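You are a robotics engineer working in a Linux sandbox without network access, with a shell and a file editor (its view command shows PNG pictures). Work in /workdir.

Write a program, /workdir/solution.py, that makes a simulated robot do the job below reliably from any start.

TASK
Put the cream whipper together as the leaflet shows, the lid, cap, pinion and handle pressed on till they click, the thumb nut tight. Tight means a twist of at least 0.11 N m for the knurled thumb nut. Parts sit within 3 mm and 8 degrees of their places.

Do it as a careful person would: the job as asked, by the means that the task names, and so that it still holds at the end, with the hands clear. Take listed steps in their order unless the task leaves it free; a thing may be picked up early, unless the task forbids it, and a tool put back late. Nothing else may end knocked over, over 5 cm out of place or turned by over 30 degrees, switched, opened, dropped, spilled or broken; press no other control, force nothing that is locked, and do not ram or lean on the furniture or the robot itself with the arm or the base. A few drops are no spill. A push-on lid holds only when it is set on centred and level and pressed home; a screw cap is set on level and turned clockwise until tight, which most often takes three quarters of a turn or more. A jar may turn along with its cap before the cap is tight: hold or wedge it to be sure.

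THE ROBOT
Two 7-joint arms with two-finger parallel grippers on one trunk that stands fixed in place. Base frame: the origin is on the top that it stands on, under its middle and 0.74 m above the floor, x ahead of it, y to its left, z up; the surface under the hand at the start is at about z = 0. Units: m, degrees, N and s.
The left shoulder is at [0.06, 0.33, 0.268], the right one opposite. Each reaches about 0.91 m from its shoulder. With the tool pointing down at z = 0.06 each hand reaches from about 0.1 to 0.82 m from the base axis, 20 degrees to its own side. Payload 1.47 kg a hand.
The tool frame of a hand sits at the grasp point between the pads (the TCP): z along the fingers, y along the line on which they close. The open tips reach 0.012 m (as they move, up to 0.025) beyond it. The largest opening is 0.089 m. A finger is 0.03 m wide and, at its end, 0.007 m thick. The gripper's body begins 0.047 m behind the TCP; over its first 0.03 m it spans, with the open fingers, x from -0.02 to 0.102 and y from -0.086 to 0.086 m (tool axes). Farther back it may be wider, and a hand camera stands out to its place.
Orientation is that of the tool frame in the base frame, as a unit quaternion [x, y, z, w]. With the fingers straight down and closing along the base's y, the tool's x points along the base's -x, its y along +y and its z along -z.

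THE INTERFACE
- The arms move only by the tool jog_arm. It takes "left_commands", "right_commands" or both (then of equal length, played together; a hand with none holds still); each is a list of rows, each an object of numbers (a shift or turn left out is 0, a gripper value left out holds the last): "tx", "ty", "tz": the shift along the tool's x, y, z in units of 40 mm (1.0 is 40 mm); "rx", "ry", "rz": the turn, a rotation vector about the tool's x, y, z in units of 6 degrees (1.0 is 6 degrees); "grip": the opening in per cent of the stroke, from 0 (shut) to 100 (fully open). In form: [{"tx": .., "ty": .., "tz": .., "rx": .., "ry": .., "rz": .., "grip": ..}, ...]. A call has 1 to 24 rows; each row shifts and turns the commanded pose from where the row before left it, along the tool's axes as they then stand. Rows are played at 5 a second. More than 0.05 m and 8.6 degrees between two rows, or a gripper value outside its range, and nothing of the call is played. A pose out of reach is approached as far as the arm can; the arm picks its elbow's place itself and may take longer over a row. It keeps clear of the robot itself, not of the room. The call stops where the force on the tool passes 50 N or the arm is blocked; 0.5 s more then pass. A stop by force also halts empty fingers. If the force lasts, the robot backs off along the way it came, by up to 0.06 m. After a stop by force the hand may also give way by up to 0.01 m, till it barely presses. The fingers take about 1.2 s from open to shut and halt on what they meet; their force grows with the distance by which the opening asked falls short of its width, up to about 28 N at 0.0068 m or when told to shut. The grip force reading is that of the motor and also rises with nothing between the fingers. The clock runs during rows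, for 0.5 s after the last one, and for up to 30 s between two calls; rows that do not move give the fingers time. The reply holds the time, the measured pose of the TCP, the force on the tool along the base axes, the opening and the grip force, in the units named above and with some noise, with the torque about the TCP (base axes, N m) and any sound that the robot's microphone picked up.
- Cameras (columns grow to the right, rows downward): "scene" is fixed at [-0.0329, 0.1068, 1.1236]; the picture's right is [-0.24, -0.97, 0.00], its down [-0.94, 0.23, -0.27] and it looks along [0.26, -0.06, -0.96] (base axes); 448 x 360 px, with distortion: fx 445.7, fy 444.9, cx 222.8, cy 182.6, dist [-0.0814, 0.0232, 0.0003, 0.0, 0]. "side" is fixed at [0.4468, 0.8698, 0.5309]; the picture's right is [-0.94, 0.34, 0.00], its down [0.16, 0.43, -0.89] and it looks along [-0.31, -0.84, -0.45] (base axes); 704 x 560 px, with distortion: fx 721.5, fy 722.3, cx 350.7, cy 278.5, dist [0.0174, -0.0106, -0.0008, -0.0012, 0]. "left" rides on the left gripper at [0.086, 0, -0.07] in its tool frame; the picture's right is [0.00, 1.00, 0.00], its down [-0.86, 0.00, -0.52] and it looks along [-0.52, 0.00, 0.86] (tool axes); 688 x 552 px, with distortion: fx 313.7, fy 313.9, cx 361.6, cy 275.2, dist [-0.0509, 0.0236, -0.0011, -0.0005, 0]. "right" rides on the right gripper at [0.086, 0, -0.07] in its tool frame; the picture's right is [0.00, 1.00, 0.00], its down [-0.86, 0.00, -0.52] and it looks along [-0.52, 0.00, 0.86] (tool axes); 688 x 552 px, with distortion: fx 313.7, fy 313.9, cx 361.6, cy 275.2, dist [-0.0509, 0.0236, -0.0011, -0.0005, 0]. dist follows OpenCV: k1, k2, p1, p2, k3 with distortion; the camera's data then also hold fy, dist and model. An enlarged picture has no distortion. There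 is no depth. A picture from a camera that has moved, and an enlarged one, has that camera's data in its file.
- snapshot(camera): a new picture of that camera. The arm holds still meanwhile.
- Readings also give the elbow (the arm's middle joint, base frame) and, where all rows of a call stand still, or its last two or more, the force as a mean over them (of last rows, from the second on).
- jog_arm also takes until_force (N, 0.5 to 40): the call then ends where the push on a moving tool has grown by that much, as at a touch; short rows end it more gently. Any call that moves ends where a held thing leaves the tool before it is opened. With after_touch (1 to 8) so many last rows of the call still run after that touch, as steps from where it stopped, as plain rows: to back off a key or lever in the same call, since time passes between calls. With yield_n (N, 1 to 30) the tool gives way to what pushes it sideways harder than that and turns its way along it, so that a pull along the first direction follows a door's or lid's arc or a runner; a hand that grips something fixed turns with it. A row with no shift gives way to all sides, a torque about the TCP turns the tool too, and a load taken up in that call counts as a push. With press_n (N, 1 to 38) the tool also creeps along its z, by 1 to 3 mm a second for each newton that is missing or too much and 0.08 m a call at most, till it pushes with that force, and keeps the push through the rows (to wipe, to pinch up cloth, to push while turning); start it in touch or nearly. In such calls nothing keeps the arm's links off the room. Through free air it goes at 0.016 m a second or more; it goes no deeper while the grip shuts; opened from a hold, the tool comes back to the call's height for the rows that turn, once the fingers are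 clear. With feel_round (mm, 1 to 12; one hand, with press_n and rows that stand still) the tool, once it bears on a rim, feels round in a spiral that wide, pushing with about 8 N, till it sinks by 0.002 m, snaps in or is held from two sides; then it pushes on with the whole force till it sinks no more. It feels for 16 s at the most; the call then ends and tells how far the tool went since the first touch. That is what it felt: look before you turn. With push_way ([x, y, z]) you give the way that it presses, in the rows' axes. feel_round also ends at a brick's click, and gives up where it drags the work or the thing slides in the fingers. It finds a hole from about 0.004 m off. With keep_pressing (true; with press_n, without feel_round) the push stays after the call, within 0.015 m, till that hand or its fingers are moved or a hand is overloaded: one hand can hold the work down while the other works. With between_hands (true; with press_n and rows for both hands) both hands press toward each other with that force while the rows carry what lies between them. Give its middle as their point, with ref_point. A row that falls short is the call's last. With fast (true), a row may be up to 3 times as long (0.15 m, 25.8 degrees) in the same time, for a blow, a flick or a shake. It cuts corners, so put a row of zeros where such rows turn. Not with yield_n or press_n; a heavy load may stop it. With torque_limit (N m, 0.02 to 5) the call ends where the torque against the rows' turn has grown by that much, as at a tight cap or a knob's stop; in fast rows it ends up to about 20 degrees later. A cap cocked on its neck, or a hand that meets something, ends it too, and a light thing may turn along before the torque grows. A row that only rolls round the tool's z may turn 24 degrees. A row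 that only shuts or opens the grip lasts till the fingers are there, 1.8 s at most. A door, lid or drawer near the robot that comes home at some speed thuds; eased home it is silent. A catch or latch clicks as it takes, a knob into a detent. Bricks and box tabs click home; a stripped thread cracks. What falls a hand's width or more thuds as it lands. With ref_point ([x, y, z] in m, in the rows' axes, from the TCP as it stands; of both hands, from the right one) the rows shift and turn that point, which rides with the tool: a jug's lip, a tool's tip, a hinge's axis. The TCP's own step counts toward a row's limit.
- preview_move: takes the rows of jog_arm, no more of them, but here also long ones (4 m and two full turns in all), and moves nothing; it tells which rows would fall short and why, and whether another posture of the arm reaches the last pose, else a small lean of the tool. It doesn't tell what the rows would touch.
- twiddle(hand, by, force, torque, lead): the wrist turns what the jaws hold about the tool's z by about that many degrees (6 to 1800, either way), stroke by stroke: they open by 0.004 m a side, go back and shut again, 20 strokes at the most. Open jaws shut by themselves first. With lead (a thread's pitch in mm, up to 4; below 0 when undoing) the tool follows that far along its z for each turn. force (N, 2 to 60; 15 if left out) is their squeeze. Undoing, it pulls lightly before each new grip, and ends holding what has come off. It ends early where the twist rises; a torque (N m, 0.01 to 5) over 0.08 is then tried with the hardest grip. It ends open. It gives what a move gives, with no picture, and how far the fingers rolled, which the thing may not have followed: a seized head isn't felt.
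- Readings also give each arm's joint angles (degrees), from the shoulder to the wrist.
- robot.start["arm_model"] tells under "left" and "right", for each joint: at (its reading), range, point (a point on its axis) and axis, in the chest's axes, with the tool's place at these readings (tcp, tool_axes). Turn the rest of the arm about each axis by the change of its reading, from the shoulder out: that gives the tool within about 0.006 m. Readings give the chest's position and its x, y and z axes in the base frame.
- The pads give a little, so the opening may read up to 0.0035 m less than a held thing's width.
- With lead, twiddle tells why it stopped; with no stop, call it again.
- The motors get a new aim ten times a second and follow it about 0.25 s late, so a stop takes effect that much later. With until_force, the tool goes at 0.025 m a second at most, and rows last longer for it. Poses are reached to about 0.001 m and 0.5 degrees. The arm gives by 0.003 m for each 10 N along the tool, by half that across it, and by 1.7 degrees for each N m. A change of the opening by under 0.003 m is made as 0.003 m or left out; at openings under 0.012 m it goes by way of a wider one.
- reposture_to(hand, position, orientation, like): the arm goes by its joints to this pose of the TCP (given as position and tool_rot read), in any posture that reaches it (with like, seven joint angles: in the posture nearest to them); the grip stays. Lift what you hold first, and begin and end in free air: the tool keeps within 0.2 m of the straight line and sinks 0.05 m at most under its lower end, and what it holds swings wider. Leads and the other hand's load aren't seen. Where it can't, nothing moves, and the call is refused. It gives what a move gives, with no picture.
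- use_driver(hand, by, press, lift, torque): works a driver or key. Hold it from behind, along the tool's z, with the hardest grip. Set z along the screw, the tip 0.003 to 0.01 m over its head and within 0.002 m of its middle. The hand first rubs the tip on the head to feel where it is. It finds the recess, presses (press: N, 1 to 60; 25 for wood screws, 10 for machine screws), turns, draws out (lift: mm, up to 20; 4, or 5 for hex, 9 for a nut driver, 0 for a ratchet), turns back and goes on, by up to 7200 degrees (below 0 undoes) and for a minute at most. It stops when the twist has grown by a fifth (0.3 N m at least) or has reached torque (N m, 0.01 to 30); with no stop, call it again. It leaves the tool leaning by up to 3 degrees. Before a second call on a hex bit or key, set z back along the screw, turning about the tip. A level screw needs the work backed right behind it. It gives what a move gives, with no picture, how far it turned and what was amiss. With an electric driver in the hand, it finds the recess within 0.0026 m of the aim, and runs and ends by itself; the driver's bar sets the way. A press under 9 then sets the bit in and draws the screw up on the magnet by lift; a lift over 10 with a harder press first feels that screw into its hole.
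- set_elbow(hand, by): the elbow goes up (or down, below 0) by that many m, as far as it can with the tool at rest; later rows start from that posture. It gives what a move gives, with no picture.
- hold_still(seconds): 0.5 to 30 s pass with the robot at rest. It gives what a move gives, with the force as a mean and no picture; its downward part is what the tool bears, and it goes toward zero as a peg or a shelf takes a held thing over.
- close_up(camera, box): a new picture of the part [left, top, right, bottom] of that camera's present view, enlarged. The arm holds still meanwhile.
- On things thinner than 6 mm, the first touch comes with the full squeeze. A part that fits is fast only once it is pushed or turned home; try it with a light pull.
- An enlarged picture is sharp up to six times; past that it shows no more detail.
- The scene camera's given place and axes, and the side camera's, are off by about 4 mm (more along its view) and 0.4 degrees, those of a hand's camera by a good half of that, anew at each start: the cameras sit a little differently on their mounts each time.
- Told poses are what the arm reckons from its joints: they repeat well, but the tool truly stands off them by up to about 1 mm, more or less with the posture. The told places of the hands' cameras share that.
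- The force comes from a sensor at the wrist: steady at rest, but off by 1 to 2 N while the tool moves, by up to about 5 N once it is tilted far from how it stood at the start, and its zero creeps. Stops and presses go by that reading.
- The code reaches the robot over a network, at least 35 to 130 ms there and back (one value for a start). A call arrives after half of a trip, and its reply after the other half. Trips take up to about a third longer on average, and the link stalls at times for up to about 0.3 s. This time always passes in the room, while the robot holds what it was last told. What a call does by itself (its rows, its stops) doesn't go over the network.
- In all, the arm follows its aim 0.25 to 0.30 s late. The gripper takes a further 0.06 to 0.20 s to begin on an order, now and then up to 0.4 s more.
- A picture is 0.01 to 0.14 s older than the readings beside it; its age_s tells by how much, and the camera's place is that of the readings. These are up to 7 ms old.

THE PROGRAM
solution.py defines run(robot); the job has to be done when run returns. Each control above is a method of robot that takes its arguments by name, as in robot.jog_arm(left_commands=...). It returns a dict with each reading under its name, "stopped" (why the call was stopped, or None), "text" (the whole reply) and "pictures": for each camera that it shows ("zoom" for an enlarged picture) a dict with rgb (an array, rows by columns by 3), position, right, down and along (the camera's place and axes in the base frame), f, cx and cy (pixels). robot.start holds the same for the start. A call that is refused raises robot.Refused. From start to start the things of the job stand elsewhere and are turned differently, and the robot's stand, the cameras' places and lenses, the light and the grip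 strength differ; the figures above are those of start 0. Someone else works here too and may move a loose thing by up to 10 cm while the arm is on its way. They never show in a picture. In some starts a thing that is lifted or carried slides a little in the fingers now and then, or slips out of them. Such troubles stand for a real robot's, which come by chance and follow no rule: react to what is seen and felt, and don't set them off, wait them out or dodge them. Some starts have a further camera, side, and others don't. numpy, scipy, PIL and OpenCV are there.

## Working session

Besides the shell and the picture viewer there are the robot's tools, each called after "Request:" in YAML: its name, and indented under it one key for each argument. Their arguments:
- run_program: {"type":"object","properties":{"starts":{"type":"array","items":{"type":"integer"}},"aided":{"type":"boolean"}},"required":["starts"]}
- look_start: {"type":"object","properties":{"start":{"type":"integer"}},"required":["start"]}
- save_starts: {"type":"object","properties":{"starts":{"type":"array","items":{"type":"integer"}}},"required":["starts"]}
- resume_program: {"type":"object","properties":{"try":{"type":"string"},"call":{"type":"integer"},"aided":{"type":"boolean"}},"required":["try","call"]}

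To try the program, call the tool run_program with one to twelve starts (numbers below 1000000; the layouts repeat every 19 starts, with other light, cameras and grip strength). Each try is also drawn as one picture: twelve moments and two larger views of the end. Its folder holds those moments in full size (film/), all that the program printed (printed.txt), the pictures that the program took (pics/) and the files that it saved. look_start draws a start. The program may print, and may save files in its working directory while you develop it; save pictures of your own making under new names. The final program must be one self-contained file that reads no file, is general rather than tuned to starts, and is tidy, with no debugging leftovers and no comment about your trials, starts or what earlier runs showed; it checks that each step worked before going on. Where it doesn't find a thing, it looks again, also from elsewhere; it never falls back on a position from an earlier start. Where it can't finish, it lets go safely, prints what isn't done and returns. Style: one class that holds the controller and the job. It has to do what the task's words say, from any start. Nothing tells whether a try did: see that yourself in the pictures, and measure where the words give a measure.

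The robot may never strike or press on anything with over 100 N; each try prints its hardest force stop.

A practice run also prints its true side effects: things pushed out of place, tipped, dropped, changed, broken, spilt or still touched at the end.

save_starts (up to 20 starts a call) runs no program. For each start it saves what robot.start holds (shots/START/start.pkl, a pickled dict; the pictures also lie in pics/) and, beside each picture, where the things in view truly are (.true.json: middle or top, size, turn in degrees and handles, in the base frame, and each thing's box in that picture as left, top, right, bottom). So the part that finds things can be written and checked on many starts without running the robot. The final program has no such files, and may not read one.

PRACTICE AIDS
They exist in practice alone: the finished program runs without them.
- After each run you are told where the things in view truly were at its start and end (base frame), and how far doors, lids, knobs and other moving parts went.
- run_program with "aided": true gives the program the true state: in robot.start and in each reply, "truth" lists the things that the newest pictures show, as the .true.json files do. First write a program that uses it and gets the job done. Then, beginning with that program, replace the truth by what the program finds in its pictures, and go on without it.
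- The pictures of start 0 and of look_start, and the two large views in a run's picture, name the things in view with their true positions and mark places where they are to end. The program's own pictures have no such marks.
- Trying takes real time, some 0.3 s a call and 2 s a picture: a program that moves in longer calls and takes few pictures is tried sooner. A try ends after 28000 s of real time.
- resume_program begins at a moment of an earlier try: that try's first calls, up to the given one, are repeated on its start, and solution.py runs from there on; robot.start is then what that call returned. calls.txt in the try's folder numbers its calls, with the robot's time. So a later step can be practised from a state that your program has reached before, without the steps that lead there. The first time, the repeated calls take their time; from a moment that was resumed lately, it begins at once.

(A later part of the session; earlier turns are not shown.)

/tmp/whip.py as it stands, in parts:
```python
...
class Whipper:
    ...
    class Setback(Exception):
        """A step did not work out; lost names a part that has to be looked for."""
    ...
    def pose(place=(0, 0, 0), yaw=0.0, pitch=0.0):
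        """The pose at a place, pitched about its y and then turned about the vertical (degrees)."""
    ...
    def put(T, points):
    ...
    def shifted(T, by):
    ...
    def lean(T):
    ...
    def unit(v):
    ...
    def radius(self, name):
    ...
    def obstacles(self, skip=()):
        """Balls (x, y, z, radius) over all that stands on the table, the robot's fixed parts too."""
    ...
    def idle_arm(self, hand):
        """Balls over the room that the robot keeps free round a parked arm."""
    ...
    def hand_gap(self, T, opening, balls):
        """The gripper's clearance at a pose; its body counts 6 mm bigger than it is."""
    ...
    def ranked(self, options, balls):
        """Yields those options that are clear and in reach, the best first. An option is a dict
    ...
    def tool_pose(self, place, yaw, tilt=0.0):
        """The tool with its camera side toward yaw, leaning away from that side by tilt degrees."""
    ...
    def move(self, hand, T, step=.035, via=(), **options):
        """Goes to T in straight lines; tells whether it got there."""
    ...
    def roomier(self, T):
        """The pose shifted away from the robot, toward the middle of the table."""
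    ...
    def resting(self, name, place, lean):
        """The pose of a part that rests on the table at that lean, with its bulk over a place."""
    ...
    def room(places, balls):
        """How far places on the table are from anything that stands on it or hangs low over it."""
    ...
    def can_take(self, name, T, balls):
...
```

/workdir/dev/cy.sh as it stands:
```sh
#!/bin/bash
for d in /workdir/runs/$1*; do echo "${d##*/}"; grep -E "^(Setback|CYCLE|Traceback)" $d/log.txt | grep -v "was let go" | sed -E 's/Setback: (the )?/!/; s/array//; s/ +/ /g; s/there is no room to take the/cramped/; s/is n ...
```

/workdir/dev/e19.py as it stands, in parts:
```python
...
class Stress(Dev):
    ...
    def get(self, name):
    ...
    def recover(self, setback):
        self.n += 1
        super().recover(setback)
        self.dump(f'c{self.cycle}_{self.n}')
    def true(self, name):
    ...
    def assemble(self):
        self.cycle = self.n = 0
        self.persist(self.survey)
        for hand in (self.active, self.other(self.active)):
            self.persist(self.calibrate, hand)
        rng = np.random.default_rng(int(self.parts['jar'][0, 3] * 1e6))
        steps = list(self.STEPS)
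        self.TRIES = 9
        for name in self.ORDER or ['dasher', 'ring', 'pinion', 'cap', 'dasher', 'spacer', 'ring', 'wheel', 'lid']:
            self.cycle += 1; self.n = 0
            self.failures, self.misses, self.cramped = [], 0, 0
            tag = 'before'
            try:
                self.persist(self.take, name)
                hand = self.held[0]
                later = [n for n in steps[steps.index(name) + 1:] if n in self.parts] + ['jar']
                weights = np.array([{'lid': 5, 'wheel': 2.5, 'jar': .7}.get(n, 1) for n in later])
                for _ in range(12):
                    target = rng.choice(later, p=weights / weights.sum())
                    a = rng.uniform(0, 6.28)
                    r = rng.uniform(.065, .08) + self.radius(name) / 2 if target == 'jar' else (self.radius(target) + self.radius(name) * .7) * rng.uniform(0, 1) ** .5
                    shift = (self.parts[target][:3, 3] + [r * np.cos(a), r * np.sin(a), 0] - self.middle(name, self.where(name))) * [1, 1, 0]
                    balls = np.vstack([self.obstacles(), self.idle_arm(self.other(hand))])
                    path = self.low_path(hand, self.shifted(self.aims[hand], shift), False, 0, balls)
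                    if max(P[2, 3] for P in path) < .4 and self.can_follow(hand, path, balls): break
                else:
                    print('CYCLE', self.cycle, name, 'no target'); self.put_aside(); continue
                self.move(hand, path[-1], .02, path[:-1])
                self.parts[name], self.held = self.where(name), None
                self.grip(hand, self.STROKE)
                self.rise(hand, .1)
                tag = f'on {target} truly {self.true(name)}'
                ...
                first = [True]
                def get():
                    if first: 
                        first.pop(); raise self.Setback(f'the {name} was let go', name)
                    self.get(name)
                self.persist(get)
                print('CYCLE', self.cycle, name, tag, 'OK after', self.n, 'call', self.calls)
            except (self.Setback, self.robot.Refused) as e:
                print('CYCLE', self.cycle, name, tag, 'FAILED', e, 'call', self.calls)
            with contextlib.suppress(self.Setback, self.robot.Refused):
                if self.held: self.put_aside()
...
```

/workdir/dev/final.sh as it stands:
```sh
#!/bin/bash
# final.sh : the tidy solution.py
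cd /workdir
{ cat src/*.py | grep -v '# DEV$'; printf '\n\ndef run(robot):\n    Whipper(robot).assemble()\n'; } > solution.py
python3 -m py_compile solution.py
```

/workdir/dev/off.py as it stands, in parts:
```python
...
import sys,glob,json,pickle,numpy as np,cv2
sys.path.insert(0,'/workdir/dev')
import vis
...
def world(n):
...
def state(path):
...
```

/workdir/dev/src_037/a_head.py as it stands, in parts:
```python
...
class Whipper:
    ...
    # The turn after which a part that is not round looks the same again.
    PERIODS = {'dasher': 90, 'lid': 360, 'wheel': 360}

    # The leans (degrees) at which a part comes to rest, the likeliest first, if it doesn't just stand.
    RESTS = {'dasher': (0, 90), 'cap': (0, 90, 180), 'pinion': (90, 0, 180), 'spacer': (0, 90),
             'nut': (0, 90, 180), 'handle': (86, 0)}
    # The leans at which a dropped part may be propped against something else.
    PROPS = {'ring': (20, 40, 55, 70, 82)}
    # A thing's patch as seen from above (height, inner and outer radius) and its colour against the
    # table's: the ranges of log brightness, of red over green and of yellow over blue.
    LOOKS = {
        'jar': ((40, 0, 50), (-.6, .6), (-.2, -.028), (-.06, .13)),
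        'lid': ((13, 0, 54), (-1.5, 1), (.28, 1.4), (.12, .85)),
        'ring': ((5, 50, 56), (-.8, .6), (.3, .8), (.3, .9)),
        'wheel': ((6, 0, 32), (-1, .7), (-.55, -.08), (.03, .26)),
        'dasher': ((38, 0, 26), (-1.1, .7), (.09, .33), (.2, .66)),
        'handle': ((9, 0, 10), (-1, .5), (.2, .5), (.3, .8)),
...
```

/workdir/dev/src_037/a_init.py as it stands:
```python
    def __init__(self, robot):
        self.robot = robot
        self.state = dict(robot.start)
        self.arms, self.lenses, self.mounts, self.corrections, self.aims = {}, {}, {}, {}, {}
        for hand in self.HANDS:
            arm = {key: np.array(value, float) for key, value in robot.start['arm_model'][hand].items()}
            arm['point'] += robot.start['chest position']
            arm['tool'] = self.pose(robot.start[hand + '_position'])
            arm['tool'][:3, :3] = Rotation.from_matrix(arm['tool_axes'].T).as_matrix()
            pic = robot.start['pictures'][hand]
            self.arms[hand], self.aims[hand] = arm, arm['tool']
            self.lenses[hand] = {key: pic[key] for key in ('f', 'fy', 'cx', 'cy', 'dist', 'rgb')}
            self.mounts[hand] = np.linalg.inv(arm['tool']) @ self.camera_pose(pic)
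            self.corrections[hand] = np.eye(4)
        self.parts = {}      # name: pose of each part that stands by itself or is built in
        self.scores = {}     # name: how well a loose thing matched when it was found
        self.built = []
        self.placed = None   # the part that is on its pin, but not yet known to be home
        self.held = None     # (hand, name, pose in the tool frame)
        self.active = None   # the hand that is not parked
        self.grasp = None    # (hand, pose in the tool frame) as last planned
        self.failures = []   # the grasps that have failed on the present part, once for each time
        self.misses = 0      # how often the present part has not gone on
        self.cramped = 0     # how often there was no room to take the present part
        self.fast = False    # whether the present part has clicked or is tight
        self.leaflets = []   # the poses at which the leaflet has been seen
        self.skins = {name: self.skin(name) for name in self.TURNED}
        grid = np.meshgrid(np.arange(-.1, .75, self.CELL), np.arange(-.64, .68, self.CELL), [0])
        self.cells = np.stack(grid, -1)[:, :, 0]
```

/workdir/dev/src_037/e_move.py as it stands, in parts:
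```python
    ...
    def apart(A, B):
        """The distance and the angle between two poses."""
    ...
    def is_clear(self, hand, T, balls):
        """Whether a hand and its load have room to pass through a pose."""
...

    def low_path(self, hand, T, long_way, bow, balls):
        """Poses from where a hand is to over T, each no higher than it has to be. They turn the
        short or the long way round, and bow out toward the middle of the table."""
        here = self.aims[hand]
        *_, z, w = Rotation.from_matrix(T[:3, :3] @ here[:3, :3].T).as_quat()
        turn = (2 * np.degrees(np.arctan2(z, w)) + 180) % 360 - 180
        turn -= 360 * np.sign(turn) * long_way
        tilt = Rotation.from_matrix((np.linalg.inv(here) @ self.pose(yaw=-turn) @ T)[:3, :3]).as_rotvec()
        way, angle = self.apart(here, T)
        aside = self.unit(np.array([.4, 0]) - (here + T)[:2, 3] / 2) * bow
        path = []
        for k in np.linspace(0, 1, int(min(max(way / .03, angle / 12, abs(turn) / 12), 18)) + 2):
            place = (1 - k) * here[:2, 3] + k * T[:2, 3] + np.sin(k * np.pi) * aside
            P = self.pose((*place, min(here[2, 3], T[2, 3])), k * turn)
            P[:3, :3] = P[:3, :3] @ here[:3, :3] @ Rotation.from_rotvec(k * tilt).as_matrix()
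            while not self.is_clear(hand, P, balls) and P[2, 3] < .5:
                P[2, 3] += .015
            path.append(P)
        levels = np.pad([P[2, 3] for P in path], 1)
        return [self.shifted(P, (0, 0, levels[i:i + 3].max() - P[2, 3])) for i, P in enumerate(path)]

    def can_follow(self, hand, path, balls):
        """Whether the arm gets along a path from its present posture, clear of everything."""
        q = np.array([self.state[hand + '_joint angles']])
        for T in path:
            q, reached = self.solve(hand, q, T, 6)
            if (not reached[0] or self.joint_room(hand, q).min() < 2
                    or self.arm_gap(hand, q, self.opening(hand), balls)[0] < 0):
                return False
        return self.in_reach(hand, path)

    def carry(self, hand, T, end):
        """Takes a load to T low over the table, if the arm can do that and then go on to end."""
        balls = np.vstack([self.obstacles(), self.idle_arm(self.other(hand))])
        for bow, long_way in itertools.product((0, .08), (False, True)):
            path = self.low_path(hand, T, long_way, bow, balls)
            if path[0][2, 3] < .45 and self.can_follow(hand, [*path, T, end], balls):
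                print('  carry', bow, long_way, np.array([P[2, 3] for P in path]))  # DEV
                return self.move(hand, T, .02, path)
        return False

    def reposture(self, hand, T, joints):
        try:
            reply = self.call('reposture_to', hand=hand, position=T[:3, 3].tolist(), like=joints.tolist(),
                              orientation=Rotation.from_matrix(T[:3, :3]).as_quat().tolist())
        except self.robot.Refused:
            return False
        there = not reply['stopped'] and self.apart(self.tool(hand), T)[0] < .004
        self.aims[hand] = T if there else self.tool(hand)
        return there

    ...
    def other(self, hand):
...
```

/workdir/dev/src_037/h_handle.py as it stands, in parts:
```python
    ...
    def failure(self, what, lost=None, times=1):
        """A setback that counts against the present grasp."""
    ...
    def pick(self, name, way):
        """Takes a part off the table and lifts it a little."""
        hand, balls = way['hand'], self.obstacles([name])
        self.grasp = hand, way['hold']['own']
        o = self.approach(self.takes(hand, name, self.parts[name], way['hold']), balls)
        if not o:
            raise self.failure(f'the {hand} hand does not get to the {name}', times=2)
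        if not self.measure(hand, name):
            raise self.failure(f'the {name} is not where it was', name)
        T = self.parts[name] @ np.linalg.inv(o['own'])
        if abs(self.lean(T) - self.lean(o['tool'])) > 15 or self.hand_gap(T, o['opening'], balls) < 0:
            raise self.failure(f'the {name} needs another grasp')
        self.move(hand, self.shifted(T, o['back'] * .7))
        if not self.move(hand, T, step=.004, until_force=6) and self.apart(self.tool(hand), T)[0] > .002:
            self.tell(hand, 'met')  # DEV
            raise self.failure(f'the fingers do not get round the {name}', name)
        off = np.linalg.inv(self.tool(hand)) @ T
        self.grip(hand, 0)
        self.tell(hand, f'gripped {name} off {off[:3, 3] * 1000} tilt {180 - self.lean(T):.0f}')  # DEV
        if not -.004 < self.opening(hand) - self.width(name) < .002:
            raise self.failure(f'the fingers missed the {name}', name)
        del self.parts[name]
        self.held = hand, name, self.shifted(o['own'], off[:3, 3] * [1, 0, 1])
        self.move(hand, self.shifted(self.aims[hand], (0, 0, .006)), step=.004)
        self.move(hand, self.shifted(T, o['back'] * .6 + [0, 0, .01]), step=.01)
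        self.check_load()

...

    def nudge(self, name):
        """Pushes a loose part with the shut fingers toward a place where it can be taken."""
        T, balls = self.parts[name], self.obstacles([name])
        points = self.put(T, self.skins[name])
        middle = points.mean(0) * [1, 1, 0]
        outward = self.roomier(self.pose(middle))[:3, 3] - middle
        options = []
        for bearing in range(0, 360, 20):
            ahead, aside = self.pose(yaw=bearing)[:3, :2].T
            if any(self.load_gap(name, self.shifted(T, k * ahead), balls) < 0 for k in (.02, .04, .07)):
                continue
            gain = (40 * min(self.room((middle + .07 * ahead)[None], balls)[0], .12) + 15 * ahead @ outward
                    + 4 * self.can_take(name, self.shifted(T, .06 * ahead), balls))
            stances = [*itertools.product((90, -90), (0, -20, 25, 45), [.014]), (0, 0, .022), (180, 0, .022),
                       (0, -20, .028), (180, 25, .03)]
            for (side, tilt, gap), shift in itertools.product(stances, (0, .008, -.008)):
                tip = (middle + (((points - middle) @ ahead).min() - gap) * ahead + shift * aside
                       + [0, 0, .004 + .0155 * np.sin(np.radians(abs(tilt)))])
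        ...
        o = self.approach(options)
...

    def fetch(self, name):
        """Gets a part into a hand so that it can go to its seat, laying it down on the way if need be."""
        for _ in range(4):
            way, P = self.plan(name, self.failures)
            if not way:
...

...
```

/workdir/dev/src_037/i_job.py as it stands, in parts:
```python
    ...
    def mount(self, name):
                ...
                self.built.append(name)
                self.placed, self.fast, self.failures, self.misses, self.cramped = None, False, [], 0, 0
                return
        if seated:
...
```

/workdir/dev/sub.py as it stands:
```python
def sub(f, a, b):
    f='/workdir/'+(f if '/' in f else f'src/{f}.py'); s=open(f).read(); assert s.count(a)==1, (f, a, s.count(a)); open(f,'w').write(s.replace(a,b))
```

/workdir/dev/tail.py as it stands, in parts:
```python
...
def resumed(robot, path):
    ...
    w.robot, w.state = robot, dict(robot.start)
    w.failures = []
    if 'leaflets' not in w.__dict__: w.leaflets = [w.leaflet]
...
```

```bash
cd /workdir; . dev/env; cat > /tmp/ed3.py <<'EOF'
import sys; sys.path.insert(0, '/workdir/dev')
from sub import sub
sub('a_head', """    # A thing's patch as seen""", """    # How far (degrees) from a rest a part may lean when it is let go, and still settle into it.
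    SLANTS = {'dasher': 7, 'cap': 14, 'pinion': 14, 'spacer': 42, 'nut': 14, 'handle': 7}
    # A thing's patch as seen""")
sub('g_grasp', """        options = []
        for off, turn in itertools.product((0, 7, -7, 14, -14), (0, 180) if lying else range(0, 360, 30)):
            if name in ('lid', 'wheel', 'ring') and off or name in ('handle', 'dasher') and abs(off) > 7:
                continue
""", """        slant, options = self.SLANTS.get(name, 0), []
        for off, turn in itertools.product(range(-slant, slant + 1, 7), (0, 180) if lying else range(0, 360, 30)):
""")
s = open('/workdir/src/h_handle.py').read()
old = s[s.index('    def nudge(self, name):'):s.index('        for _ in range(4):\n            way, P = self.plan')]
new = '''    def push_cost(self, name, ahead):
        """How bad it would be to push a loose part that way. It may shove other loose parts, at a
        cost, but nothing else."""
        T, balls = self.parts[name], self.obstacles([name])
        fixed = self.obstacles(self.parts.keys() - {*self.built, self.placed})
        points = self.put(T, self.skins[name])
        middle, points = points.mean(0) * [1, 1, 0], points[::len(points) // 80 + 1]
        on_any, on_fixed = (np.array([(self.room(points + k * ahead, some) < .008).mean() for k in (0, .02, .04, .07)])
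                            for some in (balls, fixed))
        if on_fixed.max() > on_fixed[0]:
            return np.inf
        return (15 * (on_any.max() - on_any[0] + on_any[-1]) + 1.5 * sum(ahead @ way > .85 for way in self.nudges)
                - 40 * min(self.room((middle + .07 * ahead)[None], balls)[0], .12)
                - 15 * ahead @ (self.roomier(self.pose(middle))[:3, 3] - middle)
                - 4 * self.can_take(name, self.shifted(T, .06 * ahead), balls))

    def nudge(self, name):
        """Pushes a loose part with the shut fingers toward a place where it can be taken."""
        points, balls = self.put(self.parts[name], self.skins[name]), self.obstacles([name])
        middle, options = points.mean(0) * [1, 1, 0], []
        stances = [*itertools.product((90, -90), (0, -20, 25, 45), [.014]), (0, 0, .022), (180, 0, .022),
                   (0, -20, .028), (180, 25, .03)]
        for bearing in range(7 * self.cramped % 20, 360, 20):
            axes = self.pose(yaw=bearing)[:3, :3]
            local, cost = (points - middle) @ axes, self.push_cost(name, axes[:, 0])
            for (side, tilt, gap), shift in itertools.product(stances, (0, .008, -.008)) if cost < np.inf else ():
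                lane = local[np.abs(local[:, 1] - shift) < .02]
                rear = lane[lane[:, 0] < lane[:, 0].min() + .003].min(0)
                low = max(rear[2] - .01, .004)
                for level in (low, low + .014)[:1 + (lane[:, 2].max() > low + .025)]:
                    tip = middle + axes @ [rear[0] - gap, shift, level + .0155 * np.sin(np.radians(abs(tilt)))]
                    tool = self.tool_pose(tip, bearing + side, tilt) @ self.pose((0, 0, -self.tip(0)))
                    if all(self.hand_gap(self.shifted(tool, k * axes[:, 0]), 0, balls) > .001 for k in (.04, .07)):
                        options += [dict(hand=hand, tool=tool, opening=0, back=np.array([0, 0, .05]), ahead=axes[:, 0],
                                         cost=cost + abs(tilt) / 40 + 50 * (abs(shift) + level - low))
                                    for hand in self.HANDS]
        o = self.approach(options)
        if o:
            self.nudges.append(o['ahead'])
            print('  nudge', o['hand'], o['ahead'], o['tool'][:3, 3] * 1000, round(180 - self.lean(o['tool'])), round(o['cost'], 1))  # DEV
            if self.move(o['hand'], o['tool'], step=.004, until_force=4):
                self.move(o['hand'], self.shifted(o['tool'], .07 * o['ahead']), step=.004, until_force=4)

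    def fetch(self, name):
        """Gets a part into a hand so that it can go to its seat, laying it down on the way if need be."""
        if self.unclear > 2:
            self.unclear = 1
            self.nudge(name)
            raise self.Setback(f'the {name} does not rest properly', name)
'''
sub('h_handle', old, new)
sub('h_handle', """            raise self.failure(f'the {name} is not where it was', name)
        T =""", """            self.unclear += 1
            raise self.failure(f'the {name} is not where it was', name)
        self.unclear = 0
        T =""")
sub('a_init', """        self.fast = False    # whether the present part has clicked or is tight
""", """        self.unclear = 0     # how often in a row the present part could not be measured from close by
        self.nudges = []     # the ways that the present part has been pushed
        self.fast = False    # whether the present part has clicked or is tight
""")
sub('i_job', """                self.placed, self.fast, self.failures, self.misses, self.cramped = None, False, [], 0, 0
""", """                self.placed, self.fast = None, False
                self.failures, self.nudges, self.misses, self.cramped = [], [], 0, 0
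""")
EOF
python3 /tmp/ed3.py; sed -i 's/self.failures, self.misses, self.cramped = \[\], 0, 0/self.failures, self.misses, self.cramped, self.nudges, self.unclear = [], 0, 0, [], 0/' dev/e19.py
sed -i 's/    w.failures = \[\]/    w.failures = []; w.nudges = []; w.unclear = 0/' dev/tail.py
cat > dev/t_nudge.py <<'EOF'
from off import *
import time
def go(path, name, w=None):
    w = w or state(path); w.nudges = []; w.cramped = 2
    got = []
    def approach(options, balls=None):
        print(path, name, 'options', len(options), end=' ')
        o = next(w.ranked(options, w.obstacles()), None)
        got.append(o); return None
    w.approach = approach
    t = time.time(); w.nudge(name); o = got[0]
    print('none' if not o else f"{o['hand']} ahead {o['ahead'][:2]} tip {w.put(o['tool'], [0, 0, .0245]) * 1000} tilt {180 - w.lean(o['tool']):.0f} cost {o['cost']:.1f}", f'{time.time() - t:.0f}s', 'part', w.middle(name, w.parts[name]) * 1000, flush=True)
go('041_start214/state_c2_2', 'ring'); go('041_start214/state_c2_1', 'ring')
go('041_start215/state_c8_2', 'wheel'); go('041_start215/state_c6_1', 'spacer'); go('041_start215/state_c1_1', 'dasher')
w = world(215); w.built = ['jar']
for head, place in ((-80, (.222, .022, 0)), (-30, (.2, .045, 0))):
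    w.parts['dasher'] = w.pose(place, head) @ w.resting('dasher', (0, 0, 0), 90); go('215', 'dasher', w)
w = world(16); w.built = ['jar']; go('16', 'pinion', w)
EOF
(python3 dev/t_rest2.py spacer > /tmp/r2.txt 2>&1 &) ; python3 dev/t_nudge.py; sleep 20; cat /tmp/r2.txt
```

```text
041_start214/state_c2_2 ring options 40 none 3s part [353.45 153.    48.35]
041_start214/state_c2_1 ring options 88 right ahead [0.28 0.96] tip [325.35  83.43  48.22] tilt 20 cost -2.7 5s part [352.5  149.6   39.48]
041_start215/state_c8_2 wheel options 152 left ahead [-0.41  0.91] tip [ 292.6  -207.53    4.  ] tilt 0 cost -5.6 5s part [ 281.25 -159.39   11.5 ]
041_start215/state_c6_1 spacer options 112 right ahead [0.83 0.56] tip [105.6   25.39   9.3 ] tilt 20 cost -4.9 6s part [142.    40.29   9.3 ]
041_start215/state_c1_1 dasher options 82 none 12s part [182.14  -4.92  61.54]
215 dasher options 40 left ahead [-0.9   0.44] tip [269.97  -0.42  28.96] tilt 45 cost 10.8 6s part [227.61  -9.84  28.64]
215 dasher options 588 right ahead [ 0.99 -0.1 ] tip [139.66  47.74  18.  ] tilt 0 cost -5.7 6s part [228.    28.83  28.64]
16 pinion options 462 right ahead [0.59 0.81] tip [158.28 122.65   9.3 ] tilt 20 cost -7.5 6s part [184. 157.  10.]
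spacer 0 DDD
spacer 90 UUUUUUUUUUUU
```

```bash
cd /workdir; . dev/env; cat > /tmp/ed4.py <<'EOF'
import sys; sys.path.insert(0, '/workdir/dev')
from sub import sub
s = open('/workdir/src/h_handle.py').read()
old = s[s.index('    def nudge(self, name):'):s.index('        o = self.approach(options)\n        if o:\n            self.nudges')]
new = '''    def nudge(self, name):
        """Pushes a loose part with the shut fingers toward a place where it can be taken: at its foot
        or, if something is in the way there, higher up."""
        points, balls = self.put(self.parts[name], self.skins[name]), self.obstacles([name])
        floors = [z for z in (.004, .018, .045, .07) if z < max(points[:, 2].max() - .01, .005)]
        stances = [*itertools.product((90, -90), (0, -20, 25, 45), [.014]), (0, 0, .022), (180, 0, .022),
                   (0, -20, .028), (180, 25, .03)]
        options = []
        for bearing in range(7 * self.cramped % 20, 360, 20):
            axes = self.pose(yaw=bearing)[:3, :3]
            cost = self.push_cost(name, axes[:, 0])
            for floor, shift in itertools.product(floors, (0, .008, -.008)) if cost < np.inf else ():
                upper = points[points[:, 2] > floor] @ axes
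                line = upper[:, 1].mean() + shift
                rear = upper[np.abs(upper[:, 1] - line) < .02, 0].min(initial=upper[:, 0].mean())
                for side, tilt, gap in stances:
                    tip = axes @ [rear - gap, line, floor + .0155 * np.sin(np.radians(abs(tilt)))]
                    tool = self.tool_pose(tip, bearing + side, tilt) @ self.pose((0, 0, -self.tip(0)))
                    if all(self.hand_gap(self.shifted(tool, k * axes[:, 0]), 0, balls) > .001 for k in (.04, .07)):
                        options += [dict(hand=hand, tool=tool, opening=0, back=np.array([0, 0, .05]), ahead=axes[:, 0],
                                         cost=cost + abs(tilt) / 40 + 50 * abs(shift) + 100 * floor)
                                    for hand in self.HANDS]
'''
sub('h_handle', old, new)
EOF
python3 /tmp/ed4.py; python3 dev/t_nudge.py
```

```text
041_start214/state_c2_2 ring options 924 right ahead [0.28 0.96] tip [312.5   96.97  45.  ] tilt 0 cost 0.4 6s part [353.45 153.    48.35]
041_start214/state_c2_1 ring options 572 right ahead [-0.07  1.  ] tip [335.85  77.07  28.96] tilt 45 cost -1.0 6s part [352.5  149.6   39.48]
041_start215/state_c8_2 wheel options 158 left ahead [-0.41  0.91] tip [ 291.64 -207.95    4.  ] tilt 0 cost -5.2 5s part [ 281.25 -159.39   11.5 ]
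041_start215/state_c6_1 spacer options 112 right ahead [0.83 0.56] tip [105.6   25.39   9.3 ] tilt 20 cost -4.5 5s part [142.    40.29   9.3 ]
041_start215/state_c1_1 dasher options 1848 left ahead [0.28 0.96] tip [166.52 -59.43  45.  ] tilt 0 cost 1.3 14s part [182.14  -4.92  61.54]
215 dasher options 878 right ahead [0.97 0.24] tip [171.59  10.63  45.  ] tilt 0 cost -2.8 7s part [227.61  -9.84  28.64]
215 dasher options 1380 right ahead [ 0.99 -0.1 ] tip [139.55  46.63  18.  ] tilt 0 cost -4.6 7s part [228.    28.83  28.64]
16 pinion options 464 right ahead [0.59 0.81] tip [158.32 122.62   9.3 ] tilt 20 cost -7.1 6s part [184. 157.  10.]
```

```bash
cd /workdir; . dev/env; cat > /tmp/ed5.py <<'EOF'
import sys; sys.path.insert(0, '/workdir/dev')
from sub import sub
s = open('/workdir/src/e_move.py').read()
old = s[s.index('    def low_path(self'):s.index('    def can_follow(self')]
new = '''    def level_path(self, hand, T, long_way, bow):
        """Poses from where a hand is to T, at the lower of their heights. They turn the short or the
        long way round, and bow out from the straight line by a vector."""
        here = self.aims[hand]
        *_, z, w = Rotation.from_matrix(T[:3, :3] @ here[:3, :3].T).as_quat()
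        turn = (2 * np.degrees(np.arctan2(z, w)) + 180) % 360 - 180
        turn -= 360 * np.sign(turn) * long_way
        tilt = Rotation.from_matrix((np.linalg.inv(here) @ self.pose(yaw=-turn) @ T)[:3, :3]).as_rotvec()
        way, angle = self.apart(here, T)
        count = min(max((way + 2 * np.linalg.norm(bow)) / .03, angle / 12, abs(turn) / 12), 18)
        path = []
        for k in np.linspace(0, 1, int(count) + 2):
            place = (1 - k) * here[:2, 3] + k * T[:2, 3] + np.sin(k * np.pi) * bow
            P = self.pose((*place, min(here[2, 3], T[2, 3])), k * turn)
            P[:3, :3] = P[:3, :3] @ here[:3, :3] @ Rotation.from_rotvec(k * tilt).as_matrix()
            path.append(P)
        return path

    def path_cost(self, path, balls):
        """A path's length and turn; the stretches where the load is over other things count more."""
        _, name, own = self.held
        places = np.array([self.middle(name, P @ own) for P in path])
        over = np.clip((self.radius(name) + .025 - self.room(places, balls)) / .025, 0, 1)
        turn = sum(self.apart(A, B)[1] for A, B in zip(path, path[1:]))
        return np.linalg.norm(np.diff(places, axis=0), axis=1) @ (1 + 2 * (over[1:] + over[:-1])) + turn / 600

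    def raised(self, hand, path, balls):
        """The path with each pose no higher than it has to be to clear everything."""
        levels = []
        for P in path:
            while not self.is_clear(hand, P, balls) and P[2, 3] < .5:
                P = self.shifted(P, (0, 0, .015))
            levels.append(P[2, 3])
        levels = np.pad(levels, 1)
        return [self.shifted(P, (0, 0, levels[i:i + 3].max() - P[2, 3])) for i, P in enumerate(path)]

'''
sub('e_move', old, new)
s = open('/workdir/src/e_move.py').read()
old = s[s.index('    def carry(self'):s.index('    def reposture(self')]
new = '''    def carry(self, hand, T, end):
        """Takes a load to T low over the table and round what lies on it, if the arm can do that and
        then go on to end."""
        balls, loose = np.vstack([self.obstacles(), self.idle_arm(self.other(hand))]), self.obstacles(self.built)
        a, b = self.aims[hand][:2, 3], T[:2, 3]
        bows = [*np.outer((0, .06, -.06, .12, -.12), self.unit((b - a)[::-1] * [1, -1])),
                .08 * self.unit(np.array([.4, 0]) - (a + b) / 2)]
        paths = [self.level_path(hand, T, long_way, bow) for long_way in (False, True) for bow in bows]
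        costs = np.array([self.path_cost(path, loose) for path in paths])  # DEV
        for path in sorted(paths, key=lambda path: self.path_cost(path, loose)):
            chosen = self.path_cost(path, loose)  # DEV
            path = self.raised(hand, path, balls)
            if path[0][2, 3] < .45 and self.can_follow(hand, [*path, T, end], balls):
                print('  carry', self.held[1], np.abs(costs - chosen).argmin(), costs[:6], np.array([P[2, 3] for P in path]))  # DEV
                return self.move(hand, T, .02, path)
        return False

'''
sub('e_move', old, new)
sub('dev/e19.py', "self.low_path(hand, self.shifted(self.aims[hand], shift), False, 0, balls)", "self.raised(hand, self.level_path(hand, self.shifted(self.aims[hand], shift), False, np.zeros(2)), balls)")
sub('dev/e19.py', "['dasher', 'ring', 'pinion', 'cap', 'dasher', 'spacer', 'ring', 'wheel', 'lid']", "['dasher', 'spacer', 'ring', 'dasher', 'spacer', 'ring', 'dasher', 'ring', 'wheel']")
sub('dev/e19.py', "print('CYCLE', self.cycle, name, tag, 'FAILED', e, 'call', self.calls)", "print('CYCLE', self.cycle, name, tag, 'FAILED', e, 'call', self.calls); dead.add(name)")
sub('dev/e19.py', "            self.cycle += 1; self.n = 0\n", "            if name in dead: continue\n            self.cycle += 1; self.n = 0\n")
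sub('dev/e19.py', "        self.TRIES = 9\n", "        self.TRIES = 9; dead = set()\n")
sub('dev/e19.py', "        self.n += 1\n", "        self.n += 1\n        if self.n > 3 and 'not found' in str(setback): raise setback\n")
EOF
python3 /tmp/ed5.py; grep -n "low_path" src/*.py dev/*.py; dev/final.sh; python3 dev/lint.py; dev/mk.sh dev/e19.py
```

```text
dev/final_037.py:714:    def low_path(self, hand, T, long_way, bow, balls):
dev/final_037.py:749:            path = self.low_path(hand, T, long_way, bow, balls)
stored never read {'lost'}
undefined set()
long []
```

Request:
run_program:
  starts: [215,214,212,209]
  aided: true

```text
start 215: the program ran to its end; ended at 1179 s after 538 calls; force stops 2, the hardest at 88 N; side effects: none; picture: runs/042_start215/film.png
truly, at the start (base frame, m): whipper jar middle [0.363, -0.069, 0.055], turned -165.0 degrees; wooden dasher middle [0.35, 0.146, 0.062], turned -98.0 degrees; rubber sealing ring middle [0.209, 0.47, 0.004], turned -44.0 degrees; black spacer middle [0.259, 0.196, 0.005], turned 165.0 degrees; crank wheel middle [0.223, -0.409, 0.012], turned 125.0 degrees; whipper lid middle [0.181, -0.011, 0.028], turned 162.0 degrees; strainer cap middle [0.222, -0.279, 0.009], turned -55.0 degrees; brass pinion middle [0.481, 0.351, 0.01], turned -159.0 degrees; knurled thumb nut middle [0.241, -0.164, 0.008], turned 168.0 degrees; crank handle middle [0.159, 0.114, 0.009], turned -168.0 degrees; whipper leaflet middle [0.58, -0.042, 0.133], turned -84.0 degrees
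truly, at the end (base frame, m): whipper jar middle [0.363, -0.069, 0.055], turned -165.0 degrees; wooden dasher middle [0.266, 0.09, 0.062], turned -131.0 degrees; rubber sealing ring middle [0.173, -0.007, 0.04], turned -36.0 degrees; black spacer middle [0.239, 0.344, 0.005], turned 11.0 degrees; crank wheel middle [0.358, -0.261, 0.012], turned 120.0 degrees; whipper lid middle [0.181, -0.011, 0.028], turned 162.0 degrees; strainer cap middle [0.222, -0.279, 0.009], turned -55.0 degrees; brass pinion middle [0.481, 0.351, 0.01], turned -159.0 degrees; knurled thumb nut middle [0.241, -0.164, 0.008], turned 168.0 degrees; crank handle middle [0.159, 0.114, 0.009], turned -168.0 degrees; whipper leaflet middle [0.58, -0.042, 0.133], turned -84.0 degrees; cream pancheon middle [0.632, -0.46, 0.04], turned -90.0 degrees

start 214: the program ran to its end; ended at 1763 s after 978 calls; force stops 0; side effects: none; picture: runs/042_start214/film.png
truly, at the start (base frame, m): whipper jar middle [0.408, 0.106, 0.055], turned 89.0 degrees; wooden dasher middle [0.388, 0.244, 0.062], turned 53.0 degrees; rubber sealing ring middle [0.375, 0.424, 0.004], turned 66.0 degrees; black spacer middle [0.408, -0.014, 0.005], turned 130.0 degrees; crank wheel middle [0.182, -0.241, 0.012], turned 130.0 degrees; whipper lid middle [0.401, -0.248, 0.028], turned -133.0 degrees; strainer cap middle [0.388, -0.418, 0.009], turned -97.0 degrees; brass pinion middle [0.185, 0.062, 0.01], turned -144.0 degrees; knurled thumb nut middle [0.345, 0.0, 0.008], turned -128.0 degrees; crank handle middle [0.271, 0.083, 0.009], turned -29.0 degrees; whipper leaflet middle [0.663, 0.041, 0.133], turned -105.0 degrees
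truly, at the end (base frame, m): whipper jar middle [0.408, 0.106, 0.055], turned 89.0 degrees; wooden dasher middle [0.318, -0.101, 0.062], turned 114.0 degrees; rubber sealing ring middle [0.242, 0.22, 0.004], turned -82.0 degrees; black spacer middle [0.356, 0.033, 0.005], turned 19.0 degrees; crank wheel middle [0.309, -0.008, 0.02], turned 162.0 degrees; whipper lid middle [0.401, -0.248, 0.028], turned -133.0 degrees; strainer cap middle [0.388, -0.418, 0.009], turned -97.0 degrees; brass pinion middle [0.185, 0.062, 0.01], turned -144.0 degrees; knurled thumb nut middle [0.349, -0.007, 0.01], turned -96.0 degrees; crank handle middle [0.407, 0.207, 0.009], turned 0.0 degrees; whipper leaflet middle [0.664, 0.043, 0.133], turned -105.0 degrees

start 212: the program ran to its end; ended at 2280 s after 1204 calls; force stops 0; side effects: none; picture: runs/042_start212/film.png
truly, at the start (base frame, m): whipper jar middle [0.205, 0.067, 0.055], turned -144.0 degrees; wooden dasher middle [0.38, 0.193, 0.062], turned -57.0 degrees; rubber sealing ring middle [0.464, 0.404, 0.004], turned -83.0 degrees; black spacer middle [0.275, -0.053, 0.005], turned -165.0 degrees; crank wheel middle [0.483, -0.37, 0.012], turned 14.0 degrees; whipper lid middle [0.321, -0.21, 0.028], turned -6.0 degrees; strainer cap middle [0.338, -0.399, 0.009], turned 8.0 degrees; brass pinion middle [0.4, 0.017, 0.01], turned 72.0 degrees; knurled thumb nut middle [0.47, -0.056, 0.008], turned -47.0 degrees; crank handle middle [0.198, 0.238, 0.009], turned 117.0 degrees; whipper leaflet middle [0.663, -0.037, 0.133], turned -84.0 degrees
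truly, at the end (base frame, m): whipper jar middle [0.205, 0.067, 0.055], turned -144.0 degrees; wooden dasher middle [0.045, -0.176, 0.029], turned 140.0 degrees; rubber sealing ring middle [0.38, 0.222, 0.004], turned -117.0 degrees; black spacer middle [0.544, -0.108, 0.01], turned 136.0 degrees; crank wheel middle [0.181, -0.12, 0.012], turned 30.0 degrees; whipper lid middle [0.321, -0.209, 0.028], turned -6.0 degrees; strainer cap middle [0.338, -0.399, 0.009], turned 8.0 degrees; brass pinion middle [0.4, 0.017, 0.01], turned 72.0 degrees; knurled thumb nut middle [0.495, -0.059, 0.01], turned -37.0 degrees; crank handle middle [0.198, 0.238, 0.009], turned 117.0 degrees

start 209: the program ran to its end; ended at 1581 s after 942 calls; force stops 0; side effects: none; picture: runs/042_start209/film.png
truly, at the start (base frame, m): whipper jar middle [0.316, 0.116, 0.055], turned 81.0 degrees; wooden dasher middle [0.133, 0.176, 0.062], turned 81.0 degrees; rubber sealing ring middle [0.197, 0.333, 0.004], turned -69.0 degrees; black spacer middle [0.206, 0.087, 0.005], turned -172.0 degrees; crank wheel middle [0.168, -0.042, 0.012], turned -123.0 degrees; whipper lid middle [0.306, -0.137, 0.028], turned 20.0 degrees; strainer cap middle [0.307, -0.278, 0.009], turned -74.0 degrees; brass pinion middle [0.156, -0.169, 0.01], turned -133.0 degrees; knurled thumb nut middle [0.44, -0.376, 0.008], turned 3.0 degrees; crank handle middle [0.107, 0.043, 0.009], turned 142.0 degrees; whipper leaflet middle [0.563, -0.02, 0.133], turned -87.0 degrees; cream pancheon middle [0.582, -0.46, 0.04], turned -90.0 degrees
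truly, at the end (base frame, m): whipper jar middle [0.316, 0.116, 0.055], turned 81.0 degrees; wooden dasher middle [0.36, -0.02, 0.062], turned 145.0 degrees; rubber sealing ring middle [0.36, 0.279, 0.004], turned 48.0 degrees; black spacer middle [0.459, 0.36, 0.005], turned 80.0 degrees; crank wheel middle [0.176, 0.009, 0.007], turned -47.0 degrees; whipper lid middle [0.305, -0.137, 0.028], turned 20.0 degrees; strainer cap middle [0.307, -0.278, 0.009], turned -74.0 degrees; brass pinion middle [0.087, -0.104, 0.01], turned -43.0 degrees; knurled thumb nut middle [0.44, -0.376, 0.008], turned 3.0 degrees; crank handle middle [0.095, 0.061, 0.009], turned 123.0 degrees; whipper leaflet middle [0.563, -0.02, 0.133], turned -87.0 degrees
```

```bash
cd /workdir; cp dev/final_037.py solution.py; dev/cy.sh $(ls runs | tail -1 | cut -c1-3)
```

```text
042_start209
1 dasher on handle truly (([ 61., 159., 29.]), 90) OK after 1 call 163 :: 
2 spacer on wheel truly (([181., -83., 8.]), 25) OK after 5 call 302 ::  3x!spacer gone. !spacer does not rest properly.
3 ring on pinion truly (([ 162., -183., 4.]), 0) OK after 1 call 360 :: 
4 dasher on pinion truly (([ 228., -235., 29.]), 90) OK after 1 call 430 :: 
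5 spacer on wheel truly [] OK after 1 call 485 :: 
6 ring on lid truly (([ 391., -118., 12.]), 8) OK after 1 call 553 :: 
7 dasher on lid truly (([424., -8., 29.]), 90) OK after 2 call 672 ::  !right hand does not get to a place for the dasher.
8 ring on lid truly (([ 374., -140., 13.]), 9) OK after 1 call 722 :: 
9 wheel on jar truly (([176., 9., 7.]), 169) FAILED the wheel is not found call 942 ::  8x!wheel is not found.
042_start212
1 dasher on wheel truly (([ 444., -331., 66.]), 11) OK after 5 call 291 ::  3x!dasher gone. !dasher does not rest properly.
2 spacer on nut truly (([471., -57., 21.]), 0) FAILED the spacer is not found call 571 ::  2x!cramped spacer. 6x!spacer is not found.
3 ring on nut truly (([492., -79., 4.]), 0) OK after 1 call 607 :: 
4 dasher on ring truly (([ 95., -93., 66.]), 10) FAILED the dasher gone call 942 ::  3x!dasher gone. !dasher does not rest properly. !dasher gone. !dasher needs another grasp. 2x!dasher gone.
5 ring on lid truly (([ 359., -190., 15.]), 11) OK after 1 call 1005 :: 
6 ring on wheel truly (([ 490., -410., 17.]), 13) OK after 2 call 1088 ::  !ring gone.
7 wheel on nut truly (([459., -50., 20.]), 14) OK after 5 call 1196 ::  3x!wheel gone. !wheel does not rest properly.
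042_start214
1 dasher on lid truly (([ 322., -364., 29.]), 90) OK after 2 call 209 ::  !dasher gone.
2 spacer on nut truly (([297., 56., 5.]), 0) OK after 1 call 258 :: 
3 ring on lid truly (([ 442., -201., 16.]), 12) OK after 1 call 329 :: 
4 dasher on handle truly (([268., 45., 62.]), 0) OK after 1 call 384 :: 
5 spacer on jar truly (([250., 151., 5.]), 0) OK after 1 call 436 :: 
6 ring on spacer truly (([316., 21., 9.]), 5) OK after 1 call 479 :: 
7 dasher on spacer truly (([309., 103., 29.]), 90) OK after 1 call 559 :: 
8 ring on lid truly (([ 379., -140., 33.]), 31) OK after 6 call 730 ::  3x!ring gone. !ring does not rest properly. !ring gone.
9 wheel on nut truly (([319., 23., 21.]), 17) FAILED the wheel gone call 978 ::  3x!wheel gone. !wheel does not rest properly. 2x!wheel gone. !wheel does not rest properly. !wheel gone.
042_start215
1 dasher on spacer truly (([295., 172., 66.]), 11) FAILED the dasher gone call 307 ::  3x!dasher gone. !dasher does not rest properly. 2x!dasher gone. !dasher does not rest properly. !dasher gone.
2 spacer before FAILED the spacer slip call 366 ::  !spacer needs another grasp. !right hand does not get to the spacer. !spacer gone. !left hand does not get to the spacer.
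3 ring no target :: 
4 ring on lid truly (([173., -7., 40.]), 25) FAILED cramped ring call 468 ::  !ring gone. 7x!cramped ring.
5 wheel on jar truly (([374., 22., 12.]), 0) OK after 1 call 529 :: 
```

```bash
cd /workdir; md5sum solution.py; L=runs/042_start215/log.txt; grep -n -i "50 N\|force.*pass\|blocked\|leant\|backed" $L | cut -c1-330; echo; n=$(grep -n "CYCLE 1 " $L | cut -d: -f1); m=$(grep -n "CYCLE 3 " $L | cut -d: -f1); sed -n "${n},${m}p" $L | grep -v "^spot\|^  ->\|identify\|still there\|^leaflet" | cut -c1-260 | head -50
```

```text
6f8fc969f58a847d7e48473ccfa006d1  solution.py
365:   > 285 reposture_to 549.6 ['stops so far: 1, the hardest at 88 N', 'stopped (left hand): the force on the tool passed its limit at 88 N (the readings are from after the stop); the commanded pose is now the measured one']
367:   > 287 jog_arm 552.8 ['stops so far: 2, the hardest at 88 N', 'stopped in row 5 (left hand): the force on the tool passed its limit at 86 N (the readings are from after the stop); the commanded pose is now the measured one']

CYCLE 1 dasher on spacer truly (array([295., 172.,  66.]), 11) FAILED the dasher is not where it was call 307
   > 308 jog_arm 600.9 ['stops so far: 2, the hardest at 88 N']
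   > 309 reposture_to 603.5 ['stops so far: 2, the hardest at 88 N']
   > 310 reposture_to 606.1 ['stops so far: 2, the hardest at 88 N']
   > 311 reposture_to 608.0 ['stops so far: 2, the hardest at 88 N']
   > 312 reposture_to 610.6 ['stops so far: 2, the hardest at 88 N']
   > 314 jog_arm 613.1 ['stops so far: 2, the hardest at 88 N']
   TRUTH dasher [295. 172.  66.] -> [295. 183.  67.] tilt 7 call 315
   > 315 jog_arm 614.7 ['stops so far: 2, the hardest at 88 N']
   TRUTH dasher [295. 183.  67.] -> [285. 174.  62.] tilt 0 call 316
   > 316 jog_arm 616.4 ['stops so far: 2, the hardest at 88 N']
   > 317 reposture_to 622.8 ['stops so far: 2, the hardest at 88 N']
   TRUTH dasher [285. 174.  62.] -> [265. 170.  62.] tilt 0 call 319
   TRUTH spacer [259. 195.   5.] -> [248. 193.   5.] tilt 0 call 319
   > 319 jog_arm 624.5 ['stops so far: 2, the hardest at 88 N']
k173_measure_spacer s70 at [270.98 186.68   9.3 ] lean 90.0 yaw -75.6 ERR [18.6  -7.36  4.3 ] tilt 0
Setback: the spacer needs another grasp.
   TRUTH dasher [265. 170.  62.] -> [269. 171.  62.] tilt 0 call 321
   > 321 jog_arm 626.9 ['stops so far: 2, the hardest at 88 N', 'stopped in row 2 (right hand): the held thing left the tool; the commanded pose is now the measured one']
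   > 322 jog_arm 627.9 ['stops so far: 2, the hardest at 88 N']
== dump c2_1 call 322 t 627.9 cpu 288
   > 323 jog_arm 632.9 ['stops so far: 2, the hardest at 88 N']
   > 324 reposture_to 638.9 ['stops so far: 2, the hardest at 88 N']
   TRUTH dasher [270. 170.  62.] -> [265. 185.  69.] tilt 15 call 326
   > 326 jog_arm 640.5 ['stops so far: 2, the hardest at 88 N']
Setback: the right hand does not get to the spacer.
   TRUTH dasher [265. 185.  69.] -> [265. 181.  68.] tilt 13 call 327
   > 327 jog_arm 642.7 ['stops so far: 2, the hardest at 88 N']
   > 328 jog_arm 644.1 ['stops so far: 2, the hardest at 88 N']
   TRUTH dasher [264. 178.  67.] -> [267. 169.  62.] tilt 0 call 329
   > 329 jog_arm 645.1 ['stops so far: 2, the hardest at 88 N']
== dump c2_2 call 329 t 645.1 cpu 291
   > 330 jog_arm 650.1 ['stops so far: 2, the hardest at 88 N']
   > 331 reposture_to 652.7 ['stops so far: 2, the hardest at 88 N']
   > 332 reposture_to 654.5 ['stops so far: 2, the hardest at 88 N']
   > 333 reposture_to 656.5 ['stops so far: 2, the hardest at 88 N']
   > 334 reposture_to 660.7 ['stops so far: 2, the hardest at 88 N']
   TRUTH dasher [267. 169.  62.] -> [266. 191.  62.] tilt 0 call 336
   TRUTH spacer [248. 193.   5.] -> [172. 327.   5.] tilt 0 call 336
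   > 336 jog_arm 662.4 ['stops so far: 2, the hardest at 88 N']
k174_measure_spacer s22 at [286.21 201.93   9.34] lean 90.0 yaw -21.0 ERR [ 112.52 -129.24    4.34] tilt 0
Setback: the spacer is not where it was.
   > 338 jog_arm 665.3 ['stops so far: 2, the hardest at 88 N']
   > 339 jog_arm 666.3 ['stops so far: 2, the hardest at 88 N']
   > 340 jog_arm 667.6 ['stops so far: 2, the hardest at 88 N']
   > 341 reposture_to 672.5 ['stops so far: 2, the hardest at 88 N']
   > 343 jog_arm 674.2 ['stops so far: 2, the hardest at 88 N']
   > 344 jog_arm 675.0 ['stops so far: 2, the hardest at 88 N']
== dump c2_3 call 347 t 675.0 cpu 299
   > 348 reposture_to 686.1 ['stops so far: 2, the hardest at 88 N']
```

```bash
cd /workdir; L=runs/042_start215/log.txt; n=$(grep -n "LETTING" $L | head -1 | cut -d: -f1); sed -n "${n},375p" $L | grep -v "^spot\|^  ->\|still there\|^leaflet" | grep -v "identify_[^d]" | sed 's/stops so far.*N.,//' | cut -c1-200 | tail -48; sed -n 270,290p runs/042_start215/calls.txt | tr '\n' ';'
```

```text
k145_identify_dasher s41 at [578.67 479.16  21.5 ] lean 83.8 yaw 94.0
k146_identify_dasher s54 at [622.21 455.28  34.86] lean 86.4 yaw -153.2
k147_identify_dasher s23 at [608.46 578.91   0.01] lean 0.0 yaw 124.0
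k148_identify_dasher s27 at [572.23 561.84  25.28] lean 87.8 yaw 3.1
k149_identify_dasher s60 at [640.86 544.41  29.78] lean 82.3 yaw -169.2
== dump c1_2 call 209 t 362.7 cpu 179
k150_measure_dasher s23 at [610.37 535.2   38.03] lean 82.7 yaw -153.4 ERR [311.95 424.1  -20.11] tilt 11
Setback: the dasher is not where it was.
k151_identify_dasher s22 at [703.56 489.76   0.14] lean 0.0 yaw 44.3
k152_identify_dasher s74 at [732.63 486.22  50.39] lean 108.7 yaw 155.8
k153_identify_dasher s46 at [701.09 516.52  36.33] lean 87.3 yaw 13.1
== dump c1_3 call 223 t 403.6 cpu 198
k154_measure_dasher s22 at [730.49 485.67  47.61] lean 110.2 yaw 154.1 ERR [378.02 319.18 -39.58] tilt 11
Setback: the dasher is not where it was.
k155_identify_dasher s26 at [642.03 495.63  -0.11] lean 0.0 yaw 74.3
k156_identify_dasher s78 at [618.7  488.42  42.2 ] lean 100.9 yaw -14.1
k157_identify_dasher s40 at [616.61 504.1   35.27] lean 87.0 yaw 115.7
== dump c1_4 call 239 t 434.7 cpu 210
  nudge left [-0.77 -0.64  0.  ] [701.23 523.13  28.5 ] 0 -9.3
   > 244 jog_arm 456.9 ['stopped in row 13 (left hand): touch']
Setback: the dasher does not rest properly.
k158_identify_dasher s18 at [699.55 574.82   0.16] lean 0.0 yaw 46.3
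k159_identify_dasher s60 at [731.25 576.13  48.29] lean 108.6 yaw 167.9
k160_identify_dasher s39 at [731.91 586.49  46.89] lean 96.5 yaw 115.7
== dump c1_5 call 254 t 466.9 cpu 225
k161_measure_dasher s28 at [726.83 563.92  49.49] lean 110.2 yaw 169.0 ERR [374.19 388.8  -37.73] tilt 11
Setback: the dasher is not where it was.
k162_identify_dasher s23 at [657.39 561.53  -0.12] lean 0.1 yaw 53.6
k163_identify_dasher s81 at [619.1  575.59  42.18] lean 100.8 yaw -5.3
k164_identify_dasher s63 at [621.62 562.96  50.88] lean 100.8 yaw -63.1
== dump c1_6 call 268 t 495.4 cpu 238
k165_measure_dasher s36 at [627.68 577.77  36.02] lean 97.0 yaw -0.9 ERR [393.54 410.56 -37.43] tilt 11
Setback: the dasher is not where it was.
k166_identify_dasher s29 at [699.09 580.8    0.54] lean 0.0 yaw 52.1
k167_identify_dasher s72 at [729.87 587.46  50.05] lean 110.7 yaw 167.0
k168_identify_dasher s48 at [698.67 554.24  43.97] lean 94.2 yaw -53.1
== dump c1_7 call 282 t 525.5 cpu 256
   > 285 reposture_to 549.6 [' 'stopped (left hand): the force on the tool passed its limit at 88 N (the readings are from after the stop); the commanded pose is now the measured one']
   > 286 reposture_to 551.0 ['stops so far: 1, the hardest at 88 N']
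   > 287 jog_arm 552.8 [' 'stopped in row 5 (left hand): the force on the tool passed its limit at 86 N (the readings are from after the stop); the commanded pose is now the measured one']
   > 288 reposture_to 554.7 ['stops so far: 2, the hardest at 88 N']
   > 290 jog_arm 556.8 ['stops so far: 2, the hardest at 88 N']
   > 291 jog_arm 558.6 ['stops so far: 2, the hardest at 88 N']
  nudge left [ 0.77 -0.64  0.  ] [649.04 623.6   28.5 ] 0 -6.7
   > 292 jog_arm 562.0 [' 'stopped in row 13 (left hand): touch']
Setback: the dasher does not rest properly.
   > 293 jog_arm 563.3 ['stops so far: 2, the hardest at 88 N']
   > 294 jog_arm 564.7 ['stops so far: 2, the hardest at 88 N']
270 510.7 s preview_move;271 512.3 s jog_arm;272 513.7 s jog_arm;273 513.8 s close_up;274 519.1 s jog_arm;275 520.1 s jog_arm;276 521.2 s jog_arm;277 523.0 s reposture_to;278 523.1 s preview_move;279 524.7 s jog_arm;280 525.5 s jog_arm;281 525.6 s snapshot;282 526.6 s close_up;283 546.4 s reposture_to;284 548.0 s jog_arm;285 549.6 s reposture_to;286 551.0 s reposture_to;287 552.8 s jog_arm;288 554.7 s reposture_to;289 554.8 s preview_move;290 556.8 s jog_arm;
```

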